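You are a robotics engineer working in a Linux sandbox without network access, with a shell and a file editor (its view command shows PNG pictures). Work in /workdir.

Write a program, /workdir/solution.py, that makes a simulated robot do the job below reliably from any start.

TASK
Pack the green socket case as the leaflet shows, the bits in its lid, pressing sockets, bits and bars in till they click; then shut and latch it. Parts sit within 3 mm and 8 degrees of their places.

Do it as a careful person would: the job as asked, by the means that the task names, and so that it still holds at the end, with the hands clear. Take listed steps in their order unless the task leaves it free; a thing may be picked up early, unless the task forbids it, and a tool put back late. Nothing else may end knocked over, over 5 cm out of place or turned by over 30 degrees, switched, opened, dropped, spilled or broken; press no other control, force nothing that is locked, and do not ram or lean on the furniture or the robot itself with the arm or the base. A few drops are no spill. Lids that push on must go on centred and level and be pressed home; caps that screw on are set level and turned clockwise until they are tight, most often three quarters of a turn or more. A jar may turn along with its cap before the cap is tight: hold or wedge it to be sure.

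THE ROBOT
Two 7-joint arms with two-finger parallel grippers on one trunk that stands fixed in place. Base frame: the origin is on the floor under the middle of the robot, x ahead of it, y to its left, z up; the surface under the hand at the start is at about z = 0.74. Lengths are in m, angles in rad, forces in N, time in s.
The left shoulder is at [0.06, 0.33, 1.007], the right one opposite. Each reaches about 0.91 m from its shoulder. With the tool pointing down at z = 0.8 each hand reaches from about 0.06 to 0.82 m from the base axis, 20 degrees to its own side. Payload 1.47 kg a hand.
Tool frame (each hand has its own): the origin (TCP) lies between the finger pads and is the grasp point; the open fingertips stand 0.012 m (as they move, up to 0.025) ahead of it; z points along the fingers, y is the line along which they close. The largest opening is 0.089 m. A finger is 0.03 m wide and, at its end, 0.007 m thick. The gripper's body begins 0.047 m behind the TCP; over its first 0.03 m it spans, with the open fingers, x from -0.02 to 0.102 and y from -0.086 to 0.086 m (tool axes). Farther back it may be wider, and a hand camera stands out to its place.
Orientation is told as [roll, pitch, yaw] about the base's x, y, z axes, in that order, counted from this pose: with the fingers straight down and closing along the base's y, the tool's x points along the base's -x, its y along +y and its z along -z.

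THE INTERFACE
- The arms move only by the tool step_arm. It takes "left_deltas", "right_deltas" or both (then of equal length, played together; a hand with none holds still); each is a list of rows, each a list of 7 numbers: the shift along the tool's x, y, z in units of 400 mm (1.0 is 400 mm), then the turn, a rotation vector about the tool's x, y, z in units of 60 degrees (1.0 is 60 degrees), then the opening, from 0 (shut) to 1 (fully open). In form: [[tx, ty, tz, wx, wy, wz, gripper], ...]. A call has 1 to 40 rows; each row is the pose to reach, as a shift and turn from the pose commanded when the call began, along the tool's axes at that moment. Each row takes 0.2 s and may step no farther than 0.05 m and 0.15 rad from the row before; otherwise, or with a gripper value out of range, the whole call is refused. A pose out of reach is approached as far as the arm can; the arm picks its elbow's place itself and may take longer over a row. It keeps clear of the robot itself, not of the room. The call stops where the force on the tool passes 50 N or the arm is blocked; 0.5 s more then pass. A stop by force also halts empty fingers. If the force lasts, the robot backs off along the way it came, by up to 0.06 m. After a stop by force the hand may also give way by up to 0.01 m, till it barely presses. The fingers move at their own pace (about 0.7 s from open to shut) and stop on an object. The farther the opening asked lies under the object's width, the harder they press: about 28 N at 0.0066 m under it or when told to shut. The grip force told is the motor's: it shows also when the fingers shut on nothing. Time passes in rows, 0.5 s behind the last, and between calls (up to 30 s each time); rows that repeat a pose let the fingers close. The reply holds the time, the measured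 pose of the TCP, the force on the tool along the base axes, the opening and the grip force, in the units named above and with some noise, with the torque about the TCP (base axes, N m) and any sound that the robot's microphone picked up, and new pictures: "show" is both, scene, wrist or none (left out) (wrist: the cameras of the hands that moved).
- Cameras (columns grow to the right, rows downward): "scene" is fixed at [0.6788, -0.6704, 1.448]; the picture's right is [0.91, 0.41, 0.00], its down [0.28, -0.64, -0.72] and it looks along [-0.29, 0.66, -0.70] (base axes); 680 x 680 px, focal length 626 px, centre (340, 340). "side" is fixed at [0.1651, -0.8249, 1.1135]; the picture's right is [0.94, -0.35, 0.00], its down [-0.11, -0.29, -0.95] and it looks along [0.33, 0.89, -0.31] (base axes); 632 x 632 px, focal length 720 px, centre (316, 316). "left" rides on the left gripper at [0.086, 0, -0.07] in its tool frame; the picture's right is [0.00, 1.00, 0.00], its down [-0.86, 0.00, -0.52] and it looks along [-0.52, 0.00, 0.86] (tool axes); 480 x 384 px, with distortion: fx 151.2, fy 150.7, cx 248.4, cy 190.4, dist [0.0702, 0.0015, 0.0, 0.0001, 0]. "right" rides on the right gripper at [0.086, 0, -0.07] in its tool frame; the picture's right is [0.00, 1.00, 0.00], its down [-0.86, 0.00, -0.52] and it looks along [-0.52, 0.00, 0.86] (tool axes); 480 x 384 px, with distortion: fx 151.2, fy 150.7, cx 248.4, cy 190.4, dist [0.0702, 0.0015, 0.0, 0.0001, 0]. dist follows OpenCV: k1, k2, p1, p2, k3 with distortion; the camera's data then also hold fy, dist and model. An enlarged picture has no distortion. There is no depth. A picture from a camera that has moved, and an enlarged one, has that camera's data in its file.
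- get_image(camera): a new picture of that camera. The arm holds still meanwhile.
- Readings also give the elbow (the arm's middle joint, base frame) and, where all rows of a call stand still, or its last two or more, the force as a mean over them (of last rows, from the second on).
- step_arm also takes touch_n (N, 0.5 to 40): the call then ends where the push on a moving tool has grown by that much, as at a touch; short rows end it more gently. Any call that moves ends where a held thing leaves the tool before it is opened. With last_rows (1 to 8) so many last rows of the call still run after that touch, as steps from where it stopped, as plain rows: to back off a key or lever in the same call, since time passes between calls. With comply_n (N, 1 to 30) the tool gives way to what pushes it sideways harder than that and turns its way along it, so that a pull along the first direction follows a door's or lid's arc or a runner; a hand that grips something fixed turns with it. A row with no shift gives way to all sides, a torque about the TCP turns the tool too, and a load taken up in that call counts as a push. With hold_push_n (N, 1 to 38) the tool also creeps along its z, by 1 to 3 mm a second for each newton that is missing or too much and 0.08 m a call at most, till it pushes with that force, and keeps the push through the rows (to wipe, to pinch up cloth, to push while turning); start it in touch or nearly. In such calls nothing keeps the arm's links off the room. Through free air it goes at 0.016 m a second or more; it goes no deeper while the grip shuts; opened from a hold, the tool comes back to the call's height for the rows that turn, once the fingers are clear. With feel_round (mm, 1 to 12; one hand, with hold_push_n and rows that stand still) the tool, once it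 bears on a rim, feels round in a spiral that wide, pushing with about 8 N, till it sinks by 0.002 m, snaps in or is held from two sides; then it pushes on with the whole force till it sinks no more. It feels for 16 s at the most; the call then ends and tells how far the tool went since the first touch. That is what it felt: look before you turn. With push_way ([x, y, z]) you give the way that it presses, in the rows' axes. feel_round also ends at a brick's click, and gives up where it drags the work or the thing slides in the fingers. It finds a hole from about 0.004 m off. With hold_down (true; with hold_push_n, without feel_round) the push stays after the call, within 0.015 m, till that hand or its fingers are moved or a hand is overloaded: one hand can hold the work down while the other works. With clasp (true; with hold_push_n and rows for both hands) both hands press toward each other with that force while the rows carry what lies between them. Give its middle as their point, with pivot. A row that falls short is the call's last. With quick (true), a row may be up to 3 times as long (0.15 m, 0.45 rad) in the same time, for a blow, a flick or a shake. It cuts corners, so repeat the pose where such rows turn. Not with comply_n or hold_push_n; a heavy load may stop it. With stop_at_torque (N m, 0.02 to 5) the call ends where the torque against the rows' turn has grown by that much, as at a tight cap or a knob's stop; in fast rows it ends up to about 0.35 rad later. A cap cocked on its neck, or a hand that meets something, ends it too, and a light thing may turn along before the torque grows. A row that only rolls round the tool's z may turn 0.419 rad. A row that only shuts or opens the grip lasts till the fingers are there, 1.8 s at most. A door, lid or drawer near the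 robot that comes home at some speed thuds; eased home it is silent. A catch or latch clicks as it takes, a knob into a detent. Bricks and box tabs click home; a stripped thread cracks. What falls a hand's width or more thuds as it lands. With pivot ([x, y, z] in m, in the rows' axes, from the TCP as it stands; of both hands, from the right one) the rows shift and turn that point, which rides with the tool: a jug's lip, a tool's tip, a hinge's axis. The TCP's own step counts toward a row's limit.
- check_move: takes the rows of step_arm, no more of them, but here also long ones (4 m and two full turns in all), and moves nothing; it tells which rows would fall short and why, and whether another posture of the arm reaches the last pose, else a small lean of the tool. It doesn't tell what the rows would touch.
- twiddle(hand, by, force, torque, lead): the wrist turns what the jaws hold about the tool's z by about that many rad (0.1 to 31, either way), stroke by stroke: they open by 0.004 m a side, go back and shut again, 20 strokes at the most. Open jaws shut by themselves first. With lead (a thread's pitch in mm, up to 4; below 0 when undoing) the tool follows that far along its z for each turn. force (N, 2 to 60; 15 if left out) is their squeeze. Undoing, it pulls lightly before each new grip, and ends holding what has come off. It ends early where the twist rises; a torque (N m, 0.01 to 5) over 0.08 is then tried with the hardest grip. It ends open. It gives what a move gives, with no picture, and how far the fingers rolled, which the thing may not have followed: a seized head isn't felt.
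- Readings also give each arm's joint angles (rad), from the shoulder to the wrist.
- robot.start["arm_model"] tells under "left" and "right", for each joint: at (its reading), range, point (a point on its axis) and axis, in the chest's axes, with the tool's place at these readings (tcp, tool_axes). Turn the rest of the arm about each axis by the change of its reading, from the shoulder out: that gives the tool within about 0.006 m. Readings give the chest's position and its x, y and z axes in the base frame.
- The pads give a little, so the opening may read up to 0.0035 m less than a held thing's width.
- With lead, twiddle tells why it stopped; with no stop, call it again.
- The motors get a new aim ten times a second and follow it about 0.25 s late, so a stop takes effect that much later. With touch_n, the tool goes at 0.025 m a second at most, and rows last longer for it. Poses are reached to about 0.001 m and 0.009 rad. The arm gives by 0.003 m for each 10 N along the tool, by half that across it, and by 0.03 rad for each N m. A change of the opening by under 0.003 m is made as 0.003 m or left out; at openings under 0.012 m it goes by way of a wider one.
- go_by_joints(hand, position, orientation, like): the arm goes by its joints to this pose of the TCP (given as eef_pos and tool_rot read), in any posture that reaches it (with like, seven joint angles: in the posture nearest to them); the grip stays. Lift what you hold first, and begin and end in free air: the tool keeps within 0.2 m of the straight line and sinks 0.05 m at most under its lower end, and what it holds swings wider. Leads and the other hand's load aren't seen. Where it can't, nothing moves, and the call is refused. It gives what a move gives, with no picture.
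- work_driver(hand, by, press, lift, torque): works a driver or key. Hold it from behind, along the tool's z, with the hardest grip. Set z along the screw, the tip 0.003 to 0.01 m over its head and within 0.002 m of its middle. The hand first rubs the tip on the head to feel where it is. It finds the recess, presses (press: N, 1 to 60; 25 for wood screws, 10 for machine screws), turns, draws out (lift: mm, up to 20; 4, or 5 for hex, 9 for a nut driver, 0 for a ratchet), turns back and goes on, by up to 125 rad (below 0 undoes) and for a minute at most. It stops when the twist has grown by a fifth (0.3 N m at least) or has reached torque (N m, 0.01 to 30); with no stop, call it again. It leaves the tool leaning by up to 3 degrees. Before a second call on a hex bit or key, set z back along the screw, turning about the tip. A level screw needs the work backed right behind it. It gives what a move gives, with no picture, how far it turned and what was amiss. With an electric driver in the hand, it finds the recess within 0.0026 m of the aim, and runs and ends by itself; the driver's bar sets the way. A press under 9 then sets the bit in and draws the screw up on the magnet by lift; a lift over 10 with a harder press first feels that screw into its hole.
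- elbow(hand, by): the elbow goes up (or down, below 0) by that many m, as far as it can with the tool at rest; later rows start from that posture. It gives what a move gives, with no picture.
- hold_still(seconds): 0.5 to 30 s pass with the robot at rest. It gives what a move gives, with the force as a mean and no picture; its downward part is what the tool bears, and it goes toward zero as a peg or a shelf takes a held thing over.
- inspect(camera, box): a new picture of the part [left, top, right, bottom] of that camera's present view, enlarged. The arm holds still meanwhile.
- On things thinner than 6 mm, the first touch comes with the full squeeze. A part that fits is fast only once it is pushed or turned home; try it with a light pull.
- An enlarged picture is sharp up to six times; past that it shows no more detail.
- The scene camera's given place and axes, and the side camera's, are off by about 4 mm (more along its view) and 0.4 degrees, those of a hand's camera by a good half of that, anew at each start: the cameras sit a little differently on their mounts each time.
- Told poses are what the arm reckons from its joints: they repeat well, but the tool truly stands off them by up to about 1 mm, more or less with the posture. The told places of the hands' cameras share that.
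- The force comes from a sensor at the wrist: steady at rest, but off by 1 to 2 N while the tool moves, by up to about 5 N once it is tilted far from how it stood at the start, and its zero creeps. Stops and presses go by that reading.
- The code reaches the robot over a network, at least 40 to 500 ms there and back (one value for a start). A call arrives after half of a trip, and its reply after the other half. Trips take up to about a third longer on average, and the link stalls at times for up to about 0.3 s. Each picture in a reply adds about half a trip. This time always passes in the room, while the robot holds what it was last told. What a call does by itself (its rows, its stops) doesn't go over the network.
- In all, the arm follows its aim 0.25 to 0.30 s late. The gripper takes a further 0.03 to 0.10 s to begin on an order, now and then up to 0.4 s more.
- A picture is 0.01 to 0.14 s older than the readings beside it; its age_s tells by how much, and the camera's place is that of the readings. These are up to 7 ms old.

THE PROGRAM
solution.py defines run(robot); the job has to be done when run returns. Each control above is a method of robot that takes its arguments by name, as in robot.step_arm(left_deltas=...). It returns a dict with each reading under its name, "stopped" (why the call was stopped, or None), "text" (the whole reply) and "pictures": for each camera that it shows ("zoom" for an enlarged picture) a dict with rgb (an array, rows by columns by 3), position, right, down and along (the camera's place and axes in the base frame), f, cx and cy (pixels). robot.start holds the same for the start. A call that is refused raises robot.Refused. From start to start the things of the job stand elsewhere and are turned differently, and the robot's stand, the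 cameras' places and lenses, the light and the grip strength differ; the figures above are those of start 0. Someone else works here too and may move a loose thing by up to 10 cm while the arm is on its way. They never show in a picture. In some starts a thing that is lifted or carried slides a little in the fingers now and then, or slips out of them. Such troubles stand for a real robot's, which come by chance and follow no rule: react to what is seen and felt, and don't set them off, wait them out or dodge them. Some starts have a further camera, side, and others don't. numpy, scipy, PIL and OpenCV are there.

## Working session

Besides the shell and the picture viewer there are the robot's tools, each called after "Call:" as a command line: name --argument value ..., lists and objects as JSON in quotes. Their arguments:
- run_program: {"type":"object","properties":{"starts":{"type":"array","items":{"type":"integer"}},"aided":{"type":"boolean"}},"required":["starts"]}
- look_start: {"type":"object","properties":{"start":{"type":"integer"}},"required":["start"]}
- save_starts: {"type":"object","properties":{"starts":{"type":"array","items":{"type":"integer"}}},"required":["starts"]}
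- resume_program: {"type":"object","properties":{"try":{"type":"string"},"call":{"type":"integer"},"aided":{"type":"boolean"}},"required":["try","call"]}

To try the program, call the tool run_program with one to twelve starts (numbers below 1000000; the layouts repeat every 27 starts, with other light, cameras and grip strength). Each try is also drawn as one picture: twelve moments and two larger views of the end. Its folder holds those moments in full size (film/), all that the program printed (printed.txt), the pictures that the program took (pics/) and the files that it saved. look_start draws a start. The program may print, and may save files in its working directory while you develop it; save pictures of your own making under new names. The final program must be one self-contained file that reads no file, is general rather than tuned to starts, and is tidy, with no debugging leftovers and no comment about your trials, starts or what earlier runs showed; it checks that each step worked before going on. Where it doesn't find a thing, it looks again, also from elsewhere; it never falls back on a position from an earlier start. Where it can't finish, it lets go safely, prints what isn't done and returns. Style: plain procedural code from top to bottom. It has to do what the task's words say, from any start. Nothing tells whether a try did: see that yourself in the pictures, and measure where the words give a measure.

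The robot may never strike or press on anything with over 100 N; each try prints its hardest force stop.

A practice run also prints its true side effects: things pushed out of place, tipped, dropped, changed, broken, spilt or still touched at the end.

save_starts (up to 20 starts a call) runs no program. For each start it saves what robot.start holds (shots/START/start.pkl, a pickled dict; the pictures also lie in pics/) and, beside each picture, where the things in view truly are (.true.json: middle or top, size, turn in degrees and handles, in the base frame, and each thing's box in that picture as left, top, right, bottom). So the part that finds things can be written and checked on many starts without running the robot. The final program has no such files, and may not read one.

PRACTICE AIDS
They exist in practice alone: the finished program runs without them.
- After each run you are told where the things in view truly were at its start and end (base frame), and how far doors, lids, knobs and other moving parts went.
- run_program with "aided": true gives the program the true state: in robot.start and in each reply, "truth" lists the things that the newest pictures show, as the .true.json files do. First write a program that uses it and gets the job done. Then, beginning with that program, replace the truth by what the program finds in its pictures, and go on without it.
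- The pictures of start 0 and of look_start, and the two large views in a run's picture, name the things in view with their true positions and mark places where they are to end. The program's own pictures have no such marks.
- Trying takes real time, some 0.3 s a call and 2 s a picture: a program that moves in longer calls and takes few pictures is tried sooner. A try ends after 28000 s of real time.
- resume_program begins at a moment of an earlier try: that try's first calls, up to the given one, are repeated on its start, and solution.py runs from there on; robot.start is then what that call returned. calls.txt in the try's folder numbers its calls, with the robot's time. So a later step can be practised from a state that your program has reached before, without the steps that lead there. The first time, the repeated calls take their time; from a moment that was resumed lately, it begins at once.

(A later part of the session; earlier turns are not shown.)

View /workdir/tmp/s1.png

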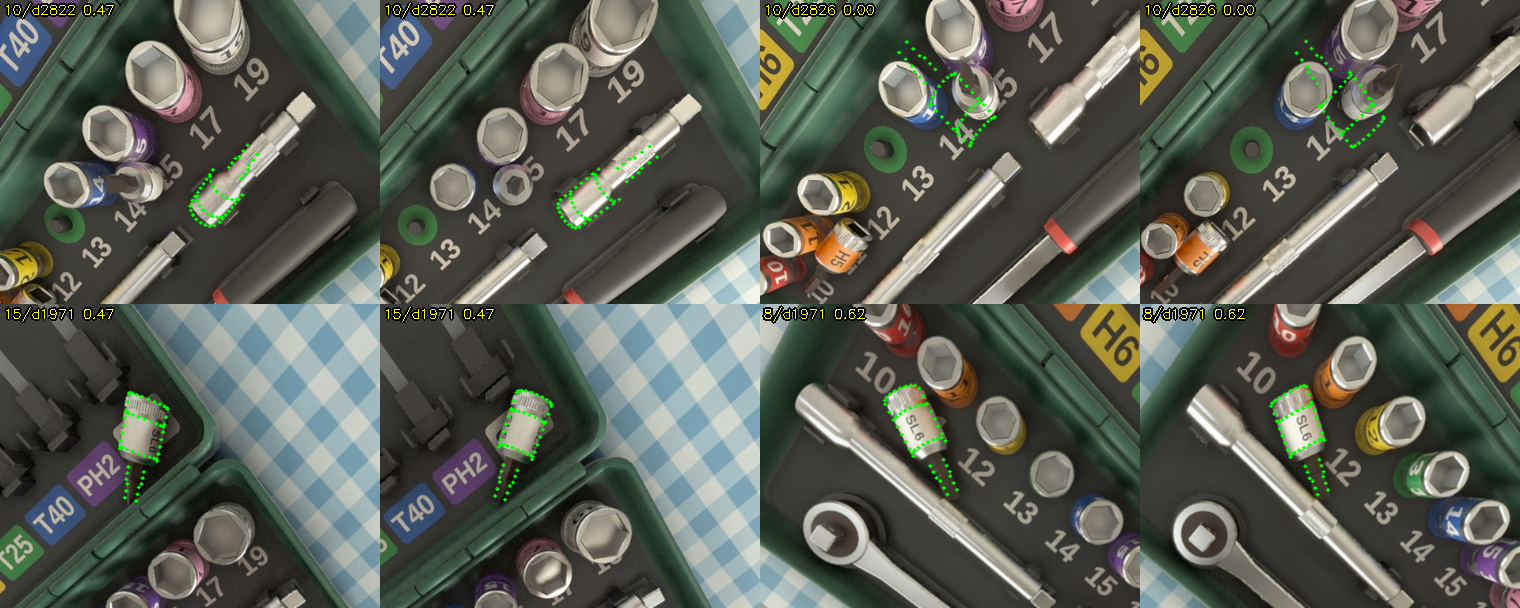

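```bash
cd /workdir && ls src && wc -l src/*.py && cat dev/ed.py && ls runs | tail -20
```

```text
10_geometry.py
20_arm.py
30_pictures.py
35_fit.py
40_things.py
45_finding.py
50_clear.py
55_looking.py
60_planning.py
70_handling.py
75_seating.py
80_closing.py
90_main.py
    92 src/10_geometry.py
   131 src/20_arm.py
   136 src/30_pictures.py
   120 src/35_fit.py
   219 src/40_things.py
   289 src/45_finding.py
   265 src/50_clear.py
   235 src/55_looking.py
   193 src/60_planning.py
   275 src/70_handling.py
   190 src/75_seating.py
   213 src/80_closing.py
   107 src/90_main.py
  2465 total
import re,glob
def F(k): return glob.glob('/workdir/src/%s*'%k)[0]
def sub(k,a,b,n=1):
    f=F(k); s=open(f).read(); assert a in s,(f,a); open(f,'w').write(s.replace(a,b) if n==0 else s.replace(a,b,n))
def put(k,name,text):
    """replace the top-level def name by text"""
    f=F(k); s=open(f).read(); m=re.search(r'^def %s\(.*?(?=\n\n\n|\n?\Z)'%name,s,re.S|re.M); assert m,(f,name)
    t=s[:m.start()]+text.strip('\n')+s[m.end():]
    if not text.strip(): t=s[:m.start()].rstrip('\n')+s[m.end():]
    open(f,'w').write(t)
034_start287
034_start288
034_start291
034_start294
035_start0
035_start1
035_start10
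035_start11
035_start18
035_start3
035_start4
035_start8
037_start310
038_start310
039_start1
039_start10
039_start11
039_start15
039_start19
039_start8
```

```bash
cd /workdir && cat src/45_finding.py src/55_looking.py
```

```text
# ---------------------------------------------------------------- finding things on the table

TABLE = 0.74
CELL = 2 * MM
GRID = np.dstack(np.meshgrid(np.arange(0.2, 0.98, CELL), np.arange(-0.72, 0.72, CELL), [TABLE], indexing="ij"))
# The bare bars mirror what they lie on, so less of their outline shows.
MIRROR_ALLOWANCE = 1.2


def from_above(view, image, height):
    """The image laid onto the grid at that height over the table."""
    pixels = np.float32(project(view, GRID + (0, 0, height))[0])
    return cv2.remap(np.float32(image), pixels, None, cv2.INTER_LINEAR)


def blobs(mask, closing, least_area):
    """The grid points of each patch in the mask, the largest first; sizes in mm."""
    disc = cv2.getStructuringElement(cv2.MORPH_ELLIPSE, (int(closing * MM / CELL) | 1,) * 2)
    labels, _ = ndimage.label(cv2.morphologyEx(np.uint8(mask), cv2.MORPH_CLOSE, disc))
    areas = np.bincount(labels.ravel())[1:] * (CELL / MM) ** 2
    return [GRID[labels == i + 1] for i in np.argsort(-areas) if areas[i] >= least_area]


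def spots(views, name, hidden=(), height=0.012):
    """Where any of the views shows that layer."""
    shown = [layer(view, name) * clear_pixels(view, [*hidden, *finger_solids(view)]) for view in views]
    return np.any([from_above(view, image, height) > 127 for view, image in zip(views, shown)], axis=0)


def mosaic(views):
    """One top view of the table, with the exposures evened out."""
    total, cover = np.zeros(GRID.shape, np.float32), np.full(GRID.shape[:2], 1e-6, np.float32)
    for view in views:
        colours = from_above(view, balanced(view), 0)
        inside = from_above(view, clear_pixels(view, finger_solids(view)), 0) > 0.99
        common = inside & (cover > 0.5) & (colours.max(2) < 220) & (colours.min(2) > 15)
        gain = np.median(total[common, 1] / cover[common] / colours[common, 1]) if common.sum() > 50 else 1
        total += colours * (gain * inside)[..., None]
        cover += inside
    total /= cover[..., None]
    return {"rgb": total * 255 / total.max(), "cast": np.ones(3), "layers": {}}


def find_room(views):
    """The cloth's corners, the wall's distance and the foot of the leaflet that leans on the wall."""
    top = mosaic(views)
    saturation, plain = np.float32(layer(top, "hsv")[..., 1]), np.float32(layer(top, "plain"))
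    blue = (layer(top, "cloth") > 127) & (ndimage.white_tophat(saturation, 15) > 0.08)
    cloths = blobs(blue, 20, 8000)
    if not cloths:
        raise Setback("the table is not in view")
    low, high = np.percentile(np.vstack(cloths), [0.5, 99.5], axis=0)
    on_cloth = np.all((GRID >= low - 0.01) & (GRID <= high + 0.01), axis=2)
    beside = np.all((GRID >= low - (-0.05, 0.05, 0)) & (GRID <= high + 0.05), axis=2) & ~on_cloth
    behind = (GRID[..., 0] > high[0] - 0.08) & ~ndimage.binary_closing(blue & on_cloth, np.ones((11, 11)))
    ys = GRID[0, (GRID[0, :, 1] > low[1]) & (GRID[0, :, 1] < high[1]), 1]

    def pale_from(ratio):
        """For each y, the x from which things are that much paler than the table."""
        level = np.median(plain[beside])
        pale = plain > min(ratio * level, (level + np.percentile(plain[behind], 80)) / 2)
        patches = blobs(ndimage.binary_opening(pale & behind, np.ones((3, 3))), 10, 5000)
        if not patches:
            raise Setback("the wall is not in view")
        points = np.vstack(patches)
        return np.array([points[points[:, 1] == y, 0].min(initial=GRID[-1, 0, 0]) for y in ys])

    ends = pale_from(1.55)
    wall = np.percentile(ends, 60) - 0.004
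    near = ndimage.binary_opening(ndimage.binary_closing(ends < wall - 0.04, np.ones(41)), np.ones(25))
    leaflet = (np.percentile(pale_from(1.35)[near], 20), ys[near].max()) if near.any() else None
    return {"cloth": (low, high), "wall": wall, "leaflet": leaflet}


def views_of(views, point, radius):
    """The views that show the place, grouped by where they were taken from; the nearest group first."""
    groups = {}
    for view in sorted(views, key=lambda view: norm(view["camera"][:3, 3] - point)):
        pixels = project(view, np.vstack([ring(point, radius), ring(point, radius / 3)]))[0]
        if np.all((pixels > 0) & (pixels < view["rgb"].shape[1::-1]), axis=1).mean() > 0.2:
            eye = next((eye for eye in groups if norm(view["camera"][:3, 3] - eye) < 0.01), None)
            groups.setdefault(eye or tuple(view["camera"][:3, 3]), []).append(view)
    return list(groups.values())


def find_case(job, views, hidden=()):
    """The pose of the open case, from two of its coloured labels or discs that lie the right way apart; or None."""
    prints = [(colour, (109.7, y)) for colour, y in zip(BITS[:-1], BIT_CLIPS)]
    prints += [(colour, (47, y)) for (_, colour, _), y in zip(SOCKETS[:-1], PEGS)]
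    seen = {colour: [points.mean(0)[:2] for points in blobs(spots(views, colour, hidden, 0.005), 8, 120)[:8]]
            for colour, _ in prints}
    matches = [(np.multiply(place, MM), point) for colour, place in prints for point in seen[colour]]
    guesses = [shift(*p, TABLE) @ turn(z=heading(q - p) - heading(b - a)) @ shift(*-a)
               for (a, p), (b, q) in itertools.combinations(matches, 2)
               if norm(b - a) > 0.02 and abs(norm(q - p) - norm(b - a)) < 0.005]
    guesses.sort(key=lambda guess: -sum(norm(apply(guess, (*a, 0))[:2] - p) < 0.007 for a, p in matches))
    for group in views_of(views, apply(guesses[0], (0.1, 0, 0)), 0.1) if guesses else ():
        pose, score = fit(group, case_model(job["parts"]), guesses[:12], (3, 3, 0, 0, 0, 1.5),
                          hidden=[*hidden, *finger_solids(group[0])])
        log("case score %.2f" % score)  #dev
        if score > 0.42:
            return pose
    return None


def find_shut_case(views):
    """The pose of the shut case, from its lid and the label on it; or None."""
    for points in blobs(spots(views, "shell", height=0.054), 20, 15000)[:1]:
        corners = cv2.boxPoints(cv2.minAreaRect(np.float32(points[:, :2] / MM))) * MM
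        short = min(corners[1] - corners[0], corners[2] - corners[1], key=norm)
        guess = shift(*corners.mean(0), TABLE) @ turn(z=heading(short * np.sign(short[0])))
        group = views_of(views, guess[:3, 3], 0.08)[0]
        pose, score = fit(group, shut_case_model(), [guess] * 12, (6, 6, 0, 0, 0, 2), hidden=finger_solids(group[0]),
                          share=0.5)
        log("shut case", fmt(pose[:3, 3]), "%.1f deg score %.2f" % (heading(pose[:, 0]) / DEG, score))  #dev
        if score > 0.4:
            return pose
    return None


def resting_poses(part, point, doubt):
    """Groups of poses in which the part lies or stands on the table, with its colour that near to the point."""
    yaws = np.arange(0, 360, 20 if part["length"] < 0.07 else 10) * DEG
    lying = [shift(*point[:2], TABLE) @ turn(z=yaw) @ shift(along - colour_offset(part)) @ part["rest"]
             for yaw in yaws for along in np.linspace(-doubt, doubt, round(doubt / 0.009) + 1)]
    ends = (-90, 90) if part["kind"] == "socket" else (-90,) if part["length"] < 0.08 else ()
    standing = [[shift(*point[:2], TABLE + part["length"] / 2) @ turn(y=way * DEG)] * 8 for way in ends]
    return [lying, *standing]


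def slid_along(part, pose):
    """The lying part moved along itself, and turned end for end."""
    level = pose @ inverse(part["rest"])
    return [level @ shift(along) @ turn(z=yaw) @ part["rest"]
            for along in np.linspace(-0.25, 0.25, 9) * part["length"] for yaw in (0, np.pi)]


def best_of(fits, point):
    return max(fits, key=lambda found: found[1], default=(shift(*point), 0))


def fixed_blocks(job):
    """The case's walls and floors and the seated parts."""
    seated = [part for part in job["parts"] if part["seated"]]
    return room_blocks(job) + case_blocks(job["case"])[3:9] + part_blocks(seated)


def runs_through(blocks, part, pose):
    return distance_to(blocks, part_balls(part, pose)[:, :3]).min() < 0.001


def fit_on_table(job, views, part, point):
    """The best pose of a part that rests on the table with its colour near the point, and its agreement."""
    hidden = [solid for view in views for solid in finger_solids(view)]
    behind_case = any(may_hide(job["case"], view, point) for view in views)
    tucked_in = behind_case and off_case(job["case"], point) < 0.04
    hidden += case_solids(job["case"]) if behind_case else []
    doubt = (0.4 if tucked_in else 0.18) * part["length"] if part["colour"] == "white" else 0
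    options = {"spread": (4, 4, 0, 0, 0, 7), "hidden": hidden, "share": 0.7 if tucked_in else 0.8}
    fits = [fit(views, model_on_table(part, poses[0]), poses, **options) for poses in resting_poses(part, point, doubt)]
    if part["kind"] == "bar" and fits[0][1] > 0.25:
        fits.append(fit(views, part["model"], slid_along(part, fits[0][0]), **options))
    pose, score = best_of([found for found in fits if not runs_through(fixed_blocks(job), part, found[0])], point)
    return pose, score * (MIRROR_ALLOWANCE if part["kind"] == "bar" else 1)


def attitudes(part):
    """Evenly spread ways in which the part may be turned about its colour spot when it rests on other things."""
    step, lowest, highest = {"socket": (18, -90, 90), "bit": (18, -54, 90)}.get(part["kind"], (5, -15, 15))
    if part["name"] == "short bar":
        step, lowest, highest = 10, -40, 90
    return np.array([turn(z=yaw) @ turn(y=-slope) @ shift(-colour_offset(part))
                     for slope in np.arange(lowest, highest + 1, step) * DEG
                     for yaw in np.linspace(0, 2 * np.pi, max(round(360 * np.cos(slope) / step), 1), endpoint=False)])


def fit_aloft(job, views, part, point, doubt):
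    """The best pose of a part in or on the case with its colour that near to the point, and its agreement."""
    model, blocks, steps = model_in_case(part), fixed_blocks(job), np.arange(-doubt, doubt + MM, 0.003)
    hidden = [solid for view in views for solid in finger_solids(view)]
    hidden += look_alikes(job, part)
    places = np.array(list(itertools.product(point[0] + steps, point[1] + steps, TABLE + np.arange(13, 46, 5) * MM)))
    likely = distance_to(blocks, places) > 0.005
    for view in views:
        pixels, depth = project(view, places)
        size = int(part["width"] * view["f"] / depth.mean()) + 1
        shown = cv2.blur(np.maximum(layer(view, part["colour"]), layer(view, "chrome")), (size, size))
        likely &= shown.ravel()[pixel_index(view, pixels)] > 38
    if not likely.any():
        return best_of([], point)
    places, rough = np.vstack([places[likely].mean(0), places[likely]]), []
    clears = [clear_pixels(view, hidden) for view in views]
    for attitude in attitudes(part):
        poses = np.repeat(attitude[None], len(places), axis=0)
        poses[:, :3, 3] += places
        over_floor = poses[:, 2, 3] - abs(attitude[2, 0]) * part["length"] / 2 > TABLE + 0.003
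        scores = agreement(views, clears, model[::2], poses[None], 1.5 * MM, 0.6)[0] * over_floor
        rough.append((poses[scores.argmax()], scores.max()))
    guesses = [pose for pose, _ in sorted(rough, key=lambda found: -found[1])]
    spread = (1.5, 1.5, 2.5, *[min(5, 0.25 / part["length"])] * 3)
    fits = [fit(views, model, guesses[first:60:4], spread, hidden=hidden, share=0.6) for first in range(4)]
    fits += [fit(views, model, [pose] * 6, spread, hidden=hidden, share=0.6) for pose, _ in fits]
    pose, score = best_of([found for found in fits if distance_to(blocks, colour_spot(part, found[0])) > 0.004], point)
    on_floor = shift(*pose[:2, 3], TABLE + 0.005) @ at_rest(part, pose)
    if off_case(job["case"], pose[:3, 3]) < -0.01 and pose[2, 3] < on_floor[2, 3] + MM and skew(pose, on_floor) < 0.2:
        pose = fit(views, model, [on_floor] * 6, np.multiply(spread, (1, 1, 0, 0, 0, 1)), hidden=hidden, share=0.6)[0]
    return pose, score


def colour_offset(part):
    """How far ahead of a part's middle the patch lies by which it is noticed."""
    return 0.0 if part["colour"] == "white" else {"socket": 0.004, "bit": -0.008, "ratchet": 0.014}[part["kind"]]


def colour_spot(part, pose):
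    return apply(pose, (colour_offset(part), 0, 0))


def middles(mask, closing, least_area):
    return [points[norm(points - (points.min(0) + points.max(0)) / 2).argmin()]
            for points in blobs(mask, closing, least_area)]


def mistrust(part, pose):
    """How much less a match counts where the part has been sought in vain."""
    return 0.12 * sum(norm(pose[:3, 3] - place) < max(0.02, part["length"] / 2) for place in part["not at"])


def match_parts(job, views, parts, places, least):
    """Share the places out among the parts so that they match best; those that match that well get their poses."""
    merits, poses = np.zeros((len(parts), min(len(places), 18))), {}
    for i, j in np.ndindex(*merits.shape):
        for group in views_of(views, places[j], parts[i]["length"] / 2)[:2]:
            pose, score = fit_on_table(job, group, parts[i], places[j])
            if score - mistrust(parts[i], pose) - least > merits[i, j]:
                merits[i, j], poses[i, j] = score - mistrust(parts[i], pose) - least, pose
    parts and log("match", *["%s %s" % (p["name"], fmt(np.where(s > 0, s + least, 0), 100, 0)) for p, s in zip(parts, merits)])  #dev
    while merits.any():
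        for (i, j), pose in poses.items():
            if parts[i]["pose"] is not None or runs_through(part_blocks(job["parts"]), parts[i], pose):
                merits[i, j] = 0
        pairs = zip(*optimize.linear_sum_assignment(-merits ** 2))
        i, j = max(pairs, key=lambda pair: merits[pair] * parts[pair[0]]["length"])
        if merits[i, j] > 0:
            parts[i]["pose"], parts[i]["score"] = poses[i, j], least + merits[i, j]


def missing(job, colour=None):
    return [part for part in job["parts"] if part["pose"] is None and colour in (None, part["colour"])]


def merged(places, more):
    """The places, and those of the further ones that lie apart from them."""
    for place in more:
        places = places if any(norm((place - each)[:2]) < 0.018 for each in places) else [*places, place]
    return places


def find_parts(job, views):
    """Find the parts that lie on the table: by their colours, then the rest by their shapes."""
    room, shell = job["room"], case_solids(job["case"])
    for part in job["parts"]:
        if part["pose"] is not None and not part["seated"]:
            part["last at"], part["pose"] = colour_spot(part, part["pose"]), None
    low, high = room["cloth"]
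    table = (GRID[..., 0] > low[0] - 0.04) & (GRID[..., 0] < room["wall"] - 0.005)
    if room["leaflet"]:
        table &= (GRID[..., 0] < room["leaflet"][0] - 0.014) | (GRID[..., 1] > room["leaflet"][1] + 0.02)
    undecided = []
    for colour in HUES:
        parts = missing(job, colour)
        places = middles(spots(views, colour, shell + known_solids(job)) & table, 8, 60) if parts else []
        match_parts(job, views, parts, places, 0.45)
        if missing(job, colour):
            undecided += [colour_spot(part, part["pose"]) for part in parts if part["pose"] is not None]
            for part in parts:
                part["pose"] = None
    table &= ~ndimage.binary_dilation(ndimage.binary_opening(spots(views, "floor"), iterations=5), iterations=5)
    table &= GRID[..., 0] < room["wall"] - 0.02
    clear_of_edges = table & np.all((GRID > low - (0.008, 0.18, 1)) & (GRID < high + 0.18), axis=2)
    likely = merged(undecided, [part["last at"] for part in missing(job) if part["last at"] is not None])
    for region, thinnest, least in [(clear_of_edges, 2, 0.52), (clear_of_edges, 2, 0.45), (table, 3, 0.38)]:
        if missing(job):
            mask = ndimage.binary_closing(spots(views, "busy", shell + known_solids(job)) & region, iterations=2)
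            mask = ndimage.binary_opening(ndimage.binary_fill_holes(mask), iterations=thinnest)
            places = [place for place in merged(likely, middles(mask, 4, 220)) if off_case(job["case"], place) > -0.005]
            match_parts(job, views, missing(job), places, least)


# ---------------------------------------------------------------- looking

def calibrate(job, hand):
    """Find how the camera sits on its mount from where it sees the fingers."""
    arm = job[hand]
    view = photograph(job, hand, apply(arm["pose"], box_corners((-16, -42, 0), (16, 42, 28))))
    fingers, score = fit([view], finger_model(view["width"]), [view["tool"]] * 8, (3, 3, 3, 0, 0, 0), view["tool"])
    if score > 0.55:
        arm["mount errors"].append(arm["mount_error"] - (inverse(view["tool"]) @ fingers)[:3, 3])
        arm["mount_error"] = np.mean(arm["mount errors"], axis=0)
    log("calibrate", hand, fmt(arm["mount_error"]), "%.2f" % score)  #dev


def place_case(job, pose):
    job["case"] = pose
    for part in job["parts"]:
        if part["seated"]:
            part["pose"] = pose @ part["seat"]


def camera_over(arm, point, height, yaw):
    """The pose of the tool, that high over the table, that has the camera straight over the point."""
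    tool = tool_pose((0, 0, TABLE + height), yaw, (0, 10 * DEG))
    return shift(*(point[:2] - (tool @ arm["mount"])[:2, 3])) @ tool


def look_round(job):
    """Pictures of the whole table, from other places each time."""
    aside = [(0, 0), (0.05, -0.05), (-0.06, 0.04)][job["surveys"] % 3]
    job["surveys"] += 1
    views = []
    for hand in HANDS:
        arm, side = job[hand], side_of(hand)
        park(job, other(hand))
        for y in (0.14 * side, 0.42 * side):
            fly(job, hand, camera_over(arm, (0.52 + aside[0], y + side * aside[1]), 0.28, side * 90 * DEG), 0.06)
            for tile in itertools.product((0.33, 0.55, 0.77), (y - 0.07, y + 0.07), [TABLE]):
                views.append(photograph(job, hand, tile + box_corners((-125, -85, 0), (125, 85, 0))))
            before = arm["mount_error"]
            calibrate(job, hand)
            for view in views[-6:]:
                view["camera"][:3, 3] += view["tool"][:3, :3] @ (arm["mount_error"] - before)
    return views


def look_behind_lid(job):
    """Pictures of the strip of table that the open lid hides from the front."""
    hand, case = hand_by(job, job["case"]), job["case"]
    stations = [[camera_over(job[hand], apply(case, (x, 0, 0)), 0.16, yaw * DEG * side_of(hand))]
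                for x in np.arange(0.28, 0.1, -0.02) for yaw in (135, 90, 170)]
    fly(job, hand, first_easy(job, hand, stations)[0], 0.06)
    return [photograph(job, hand, ring(apply(case, (0.25, y, 0)), 0.09)) for y in (0.07, -0.07)]


def survey(job):
    """Look over the whole table and find the case and the loose parts."""
    views = look_round(job)
    if "room" not in job:
        job["room"] = find_room(views)
    case = find_case(job, views)
    job["shut"] = case is None
    if case is None and all(part["seated"] for part in job["parts"]):
        case = find_shut_case(views)
    if case is None:
        raise Setback("the case is not in view")
    place_case(job, case)
    if not job["shut"]:
        views += look_behind_lid(job)
        dump(job, "survey", views=views, truth=job["robot"].truth)  #dev
        find_parts(job, views)
    job["stale"] = False
    log("survey", fmt(case[:3, 3]), [part["name"] for part in job["parts"] if part["pose"] is None])  #dev


def held_solids(arm):
    return [part_solid(arm["part"], arm["pose"] @ arm["hold"], 3)] if arm["part"] else []


def measure_case(job, hand, spot, points):
    """Fit the open case round a spot of it to a picture of those of its points; tells whether it fits."""
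    view = photograph(job, hand, apply(job["case"], points))
    model = placed(case_model(job["parts"]), inverse(shift(*spot)))
    hinge = apply(job["case"], box_corners((70, -136, 5), (86, 136, 27)))
    hidden = [hinge, *held_solids(job[hand]), *finger_solids(view)]
    guess = shift(z=TABLE - job["case"][2, 3]) @ job["case"] @ shift(*spot)
    pose, score = fit([view], model, [guess] * 4, (2, 2, 0.7, 0, 0, 0.7), hidden=hidden, rounds=10)
    log("case", fmt((pose - guess)[:3, 3]), "%.1f deg %.2f" % (rotation_vector(pose @ inverse(guess))[2] / DEG, score))  #dev
    dump(job, "case", view=view, name="case", pose=pose @ shift(*-np.asarray(spot)), score=score, hidden=hidden)  #dev
    if score > 0.46:
        place_case(job, pose @ inverse(shift(*spot)))
    return score > 0.46


def track_case(job, hand, spot, radius):
    """Measure the open case anew: close by, failing that as a whole, failing that after a search."""
    close_by = np.vstack([ring(spot, radius), ring((0.1, spot[1], 0), 0.025)])
    whole = ring((0.08, 0.5 * spot[1], 0), 0.15)
    if measure_case(job, hand, spot, close_by) or measure_case(job, hand, spot, whole):
        return
    job["stale"] = True
    around = [photograph(job, hand, ring(point, 0.13)) for point in ring(apply(job["case"], (0.1, 0, 0)), 0.11, 4)]
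    found = find_case(job, around, held_solids(job[hand]))
    if found is not None:
        place_case(job, found)
    if found is None or not measure_case(job, hand, spot, whole):
        raise Setback("the case is not where it was")


def shows_other_colour(job, view, part, pose):
    """Whether the band at that pose clearly has the colour of another part of about the same shape."""
    model = part["model"]
    on_band = model[(model[:, 10] == LAYERS.index(part["colour"])) & (model[:, 11] > 0)]
    points, _, shown, _ = aspect(view, clear_pixels(view, finger_solids(view)), on_band, pose[None])
    if shown.sum() < 8:
        return False
    pixels = pixel_index(view, project(view, apply(pose, points[shown]))[0])
    hue, saturation, _ = np.float32(layer(view, "hsv").reshape(-1, 3)[pixels]).T
    off = {name: np.where(saturation > 0.25, np.abs((hue - middle + 180) % 360 - 180), 180)
           for name, (middle, _, _) in HUES.items()}
    off["white"] = np.full(len(hue), 25 if part["colour"] == "white" or saturation.max() < 0.2 else 180)
    alike = [each for each in job["parts"]
             if each["kind"] == part["kind"] and abs(each["width"] - part["width"]) < 4 * MM]
    return any(np.mean(off[each["colour"]] + 10 < np.minimum(off[part["colour"]], 45)) > 0.35 for each in alike)


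def forget_place(part):
    part["not at"].append(part["pose"][:3, 3])
    part["pose"] = None


def look_closely(job, hand, points):
    """Two pictures of the points from above, one from either side."""
    arm, middle, views = job[hand], np.mean(points, axis=0), []
    stations = [camera_over(arm, middle, 0.11, yaw_and_lean(arm["aim"])[0])]
    stations += [camera_over(arm, middle - (back, 0, 0), 0.11, yaw * DEG * side_of(hand))
                 for back in (0, 0.03, 0.06, 0.1) for yaw in (90, 135, -135, -90)]
    for tool in first_easy(job, hand, [[each @ shift(y=0.04), each @ shift(y=-0.04)] for each in stations]):
        travel(job, hand, tool)
        views.append(photograph(job, hand, points))
    return views


def shows_other_shape(job, views, part, pose, score):
    """Whether another loose part of the same colour clearly matches better at that pose."""
    for rival in job["parts"] if 0.4 < score < 0.6 else ():
        if rival is not part and rival["colour"] == part["colour"] and not rival["seated"]:
            rival_pose, rival_score = fit_on_table(job, views, rival, colour_spot(part, pose))
            if rival_score > score + 0.1 and runs_through(part_blocks([{**part, "pose": pose}]), rival, rival_pose):
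                return True
    return False


def identified(job, views, part, fits):
    """The best of the fits that does not turn out to be another part."""
    return best_of([(pose, score) for pose, score in fits
                    if not any(shows_other_colour(job, view, part, pose) for view in views)
                    and not shows_other_shape(job, views, part, pose, score)], fits[0][0][:3, 3])


def examine(job, hand, part):
    """Measure a loose part anew from two places above it, and the case too if it lies in that."""
    point = colour_spot(part, part["pose"])
    views, outside = look_closely(job, hand, part_solid(part, part["pose"], 22)), off_case(job["case"], point)
    if outside < 0:
        spot = apply(inverse(job["case"]), point) * (1, 1, 0)
        measure_case(job, hand, spot, ring(spot, 0.08))
    fits = [fit_on_table(job, views, part, point) if outside > -0.005 else best_of([], point)]
    if outside < part["length"] / 2 and fits[0][1] < 0.55:
        pose, score = fit_aloft(job, views, part, point, 0.012 + part["length"] / 8)
        fits += [(pose, score)] if score > fits[0][1] + 0.1 else []
    pose, score = identified(job, views, part, fits)
    log("sight", part["name"], fmt((pose - part["pose"])[:3, 3]), "%.1f deg %.2f close" % (skew(pose, part["pose"]) / DEG, score), fmt((inverse(job["case"]) @ pose)[:3, 3]), fmt((inverse(job["case"]) @ pose)[:3, 0], 1, 2))  #dev
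    dump(job, "sight", view=views[0], views=views[1:], name=part["name"], pose=pose, score=score, guess=part["pose"], case=job["case"], truth=job["robot"].truth)  #dev
    if score < 0.45:
        forget_place(part)
        raise Setback(f"the {part['name']} is not where it was")
    part["pose"] = pose


def sight_part(job, hand, part):
    """Measure a loose part anew from where the hand is, or from above if it does not show well from there."""
    over, pose, score = job[hand]["aim"], part["pose"], 0
    end_on = abs(unit((over @ job[hand]["mount"] - pose)[:3, 3]) @ pose[:3, 0]) > np.cos(20 * DEG)
    if not end_on and not is_aloft(part, pose):
        views = [photograph(job, hand, part_solid(part, pose, 22))]
        pose, score = identified(job, views, part, [fit_on_table(job, views, part, colour_spot(part, pose))])
        log("sight", part["name"], fmt((pose - part["pose"])[:3, 3]), "%.1f deg %.2f" % (skew(pose, part["pose"]) / DEG, score))  #dev
        dump(job, "sight", view=views[0], views=views[1:], name=part["name"], pose=pose, score=score, guess=part["pose"], case=job["case"], truth=job["robot"].truth)  #dev
    if score > 0.52:
        part["pose"] = pose
    else:
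        examine(job, hand, part)
        travel(job, hand, over)


def search_case(job, part):
    """Look for a part in the case from close by, patch by patch, beginning where it was last."""
    hand, case, pitch = hand_by(job, job["case"]), job["case"], max(0.062, 0.6 * part["length"])
    last = (case @ part["seat"])[:3, 3] if part["last at"] is None else part["last at"]
    xs, ys = (np.linspace(low, high, 2 * round((high - low) / pitch) + 1)[1::2]
              for low, high in [(-0.08, 0.236), (-0.14, 0.14)])
    patches = sorted(apply(case, list(itertools.product(xs, ys, [0.02]))), key=lambda point: norm(point - last))
    best = 0.5 if part["pose"] is None else 0.55
    for point in patches:
        views = look_closely(job, hand, ring(point, 0.7 * pitch + part["length"] / 2))
        pose, score = identified(job, views, part, [fit_aloft(job, views, part, point, 0.62 * pitch)])
        log("search", part["name"], fmt(apply(inverse(case), point), n=0), fmt(apply(inverse(case), pose[:3, 3]), n=0), "%.2f" % score)  #dev
        dump(job, "search", view=views[0], views=views[1:], name=part["name"], pose=pose, score=score, guess=shift(*point), case=case, truth=job["robot"].truth)  #dev
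        if score - mistrust(part, pose) > best:
            part["pose"], best = pose, score - mistrust(part, pose)
        if best > 0.6:
            break


def sight_held(job, hand):
    """Measure how the part sits between the fingers."""
    arm = job[hand]
    part = arm["part"]
    view = photograph(job, hand, part_solid(part, arm["pose"] @ arm["hold"], 10))
    hidden = finger_solids(view) if part["kind"] in ("bar", "ratchet") else ()
    model = part["model"][part["model"][:, 11] > 0] if part["kind"] == "bar" else part["model"]
    guess = view["tool"] @ arm["hold"]
    pose, score = fit([view], model, [guess] * 4, (1.5, 0.3, 0.3, 0.3, 1, 1), view["tool"], hidden)
    if gap(pose, guess)[0] > 1.5 * MM or score < 0.6:
        spread = (4, 0.3, 1 if part["name"] == "long bar" else 4, 0.3, 8, 1)
        slid, better = fit([view], model, [guess] * 24, spread, view["tool"], hidden, 16)
        if better > score + 0.04:
            pose, score = slid, better
    log("held", part["name"], fmt((inverse(view["tool"]) @ pose - arm["hold"])[:3, 3]), "%.1f deg %.2f" % (skew(pose, guess) / DEG, score))  #dev
    dump(job, "held", view=view, name=part["name"], pose=pose, score=score)  #dev
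    if score < 0.4:
        raise Setback(f"the {part['name']} does not sit in the fingers as it should")
    arm["hold"] = inverse(view["tool"]) @ pose
```

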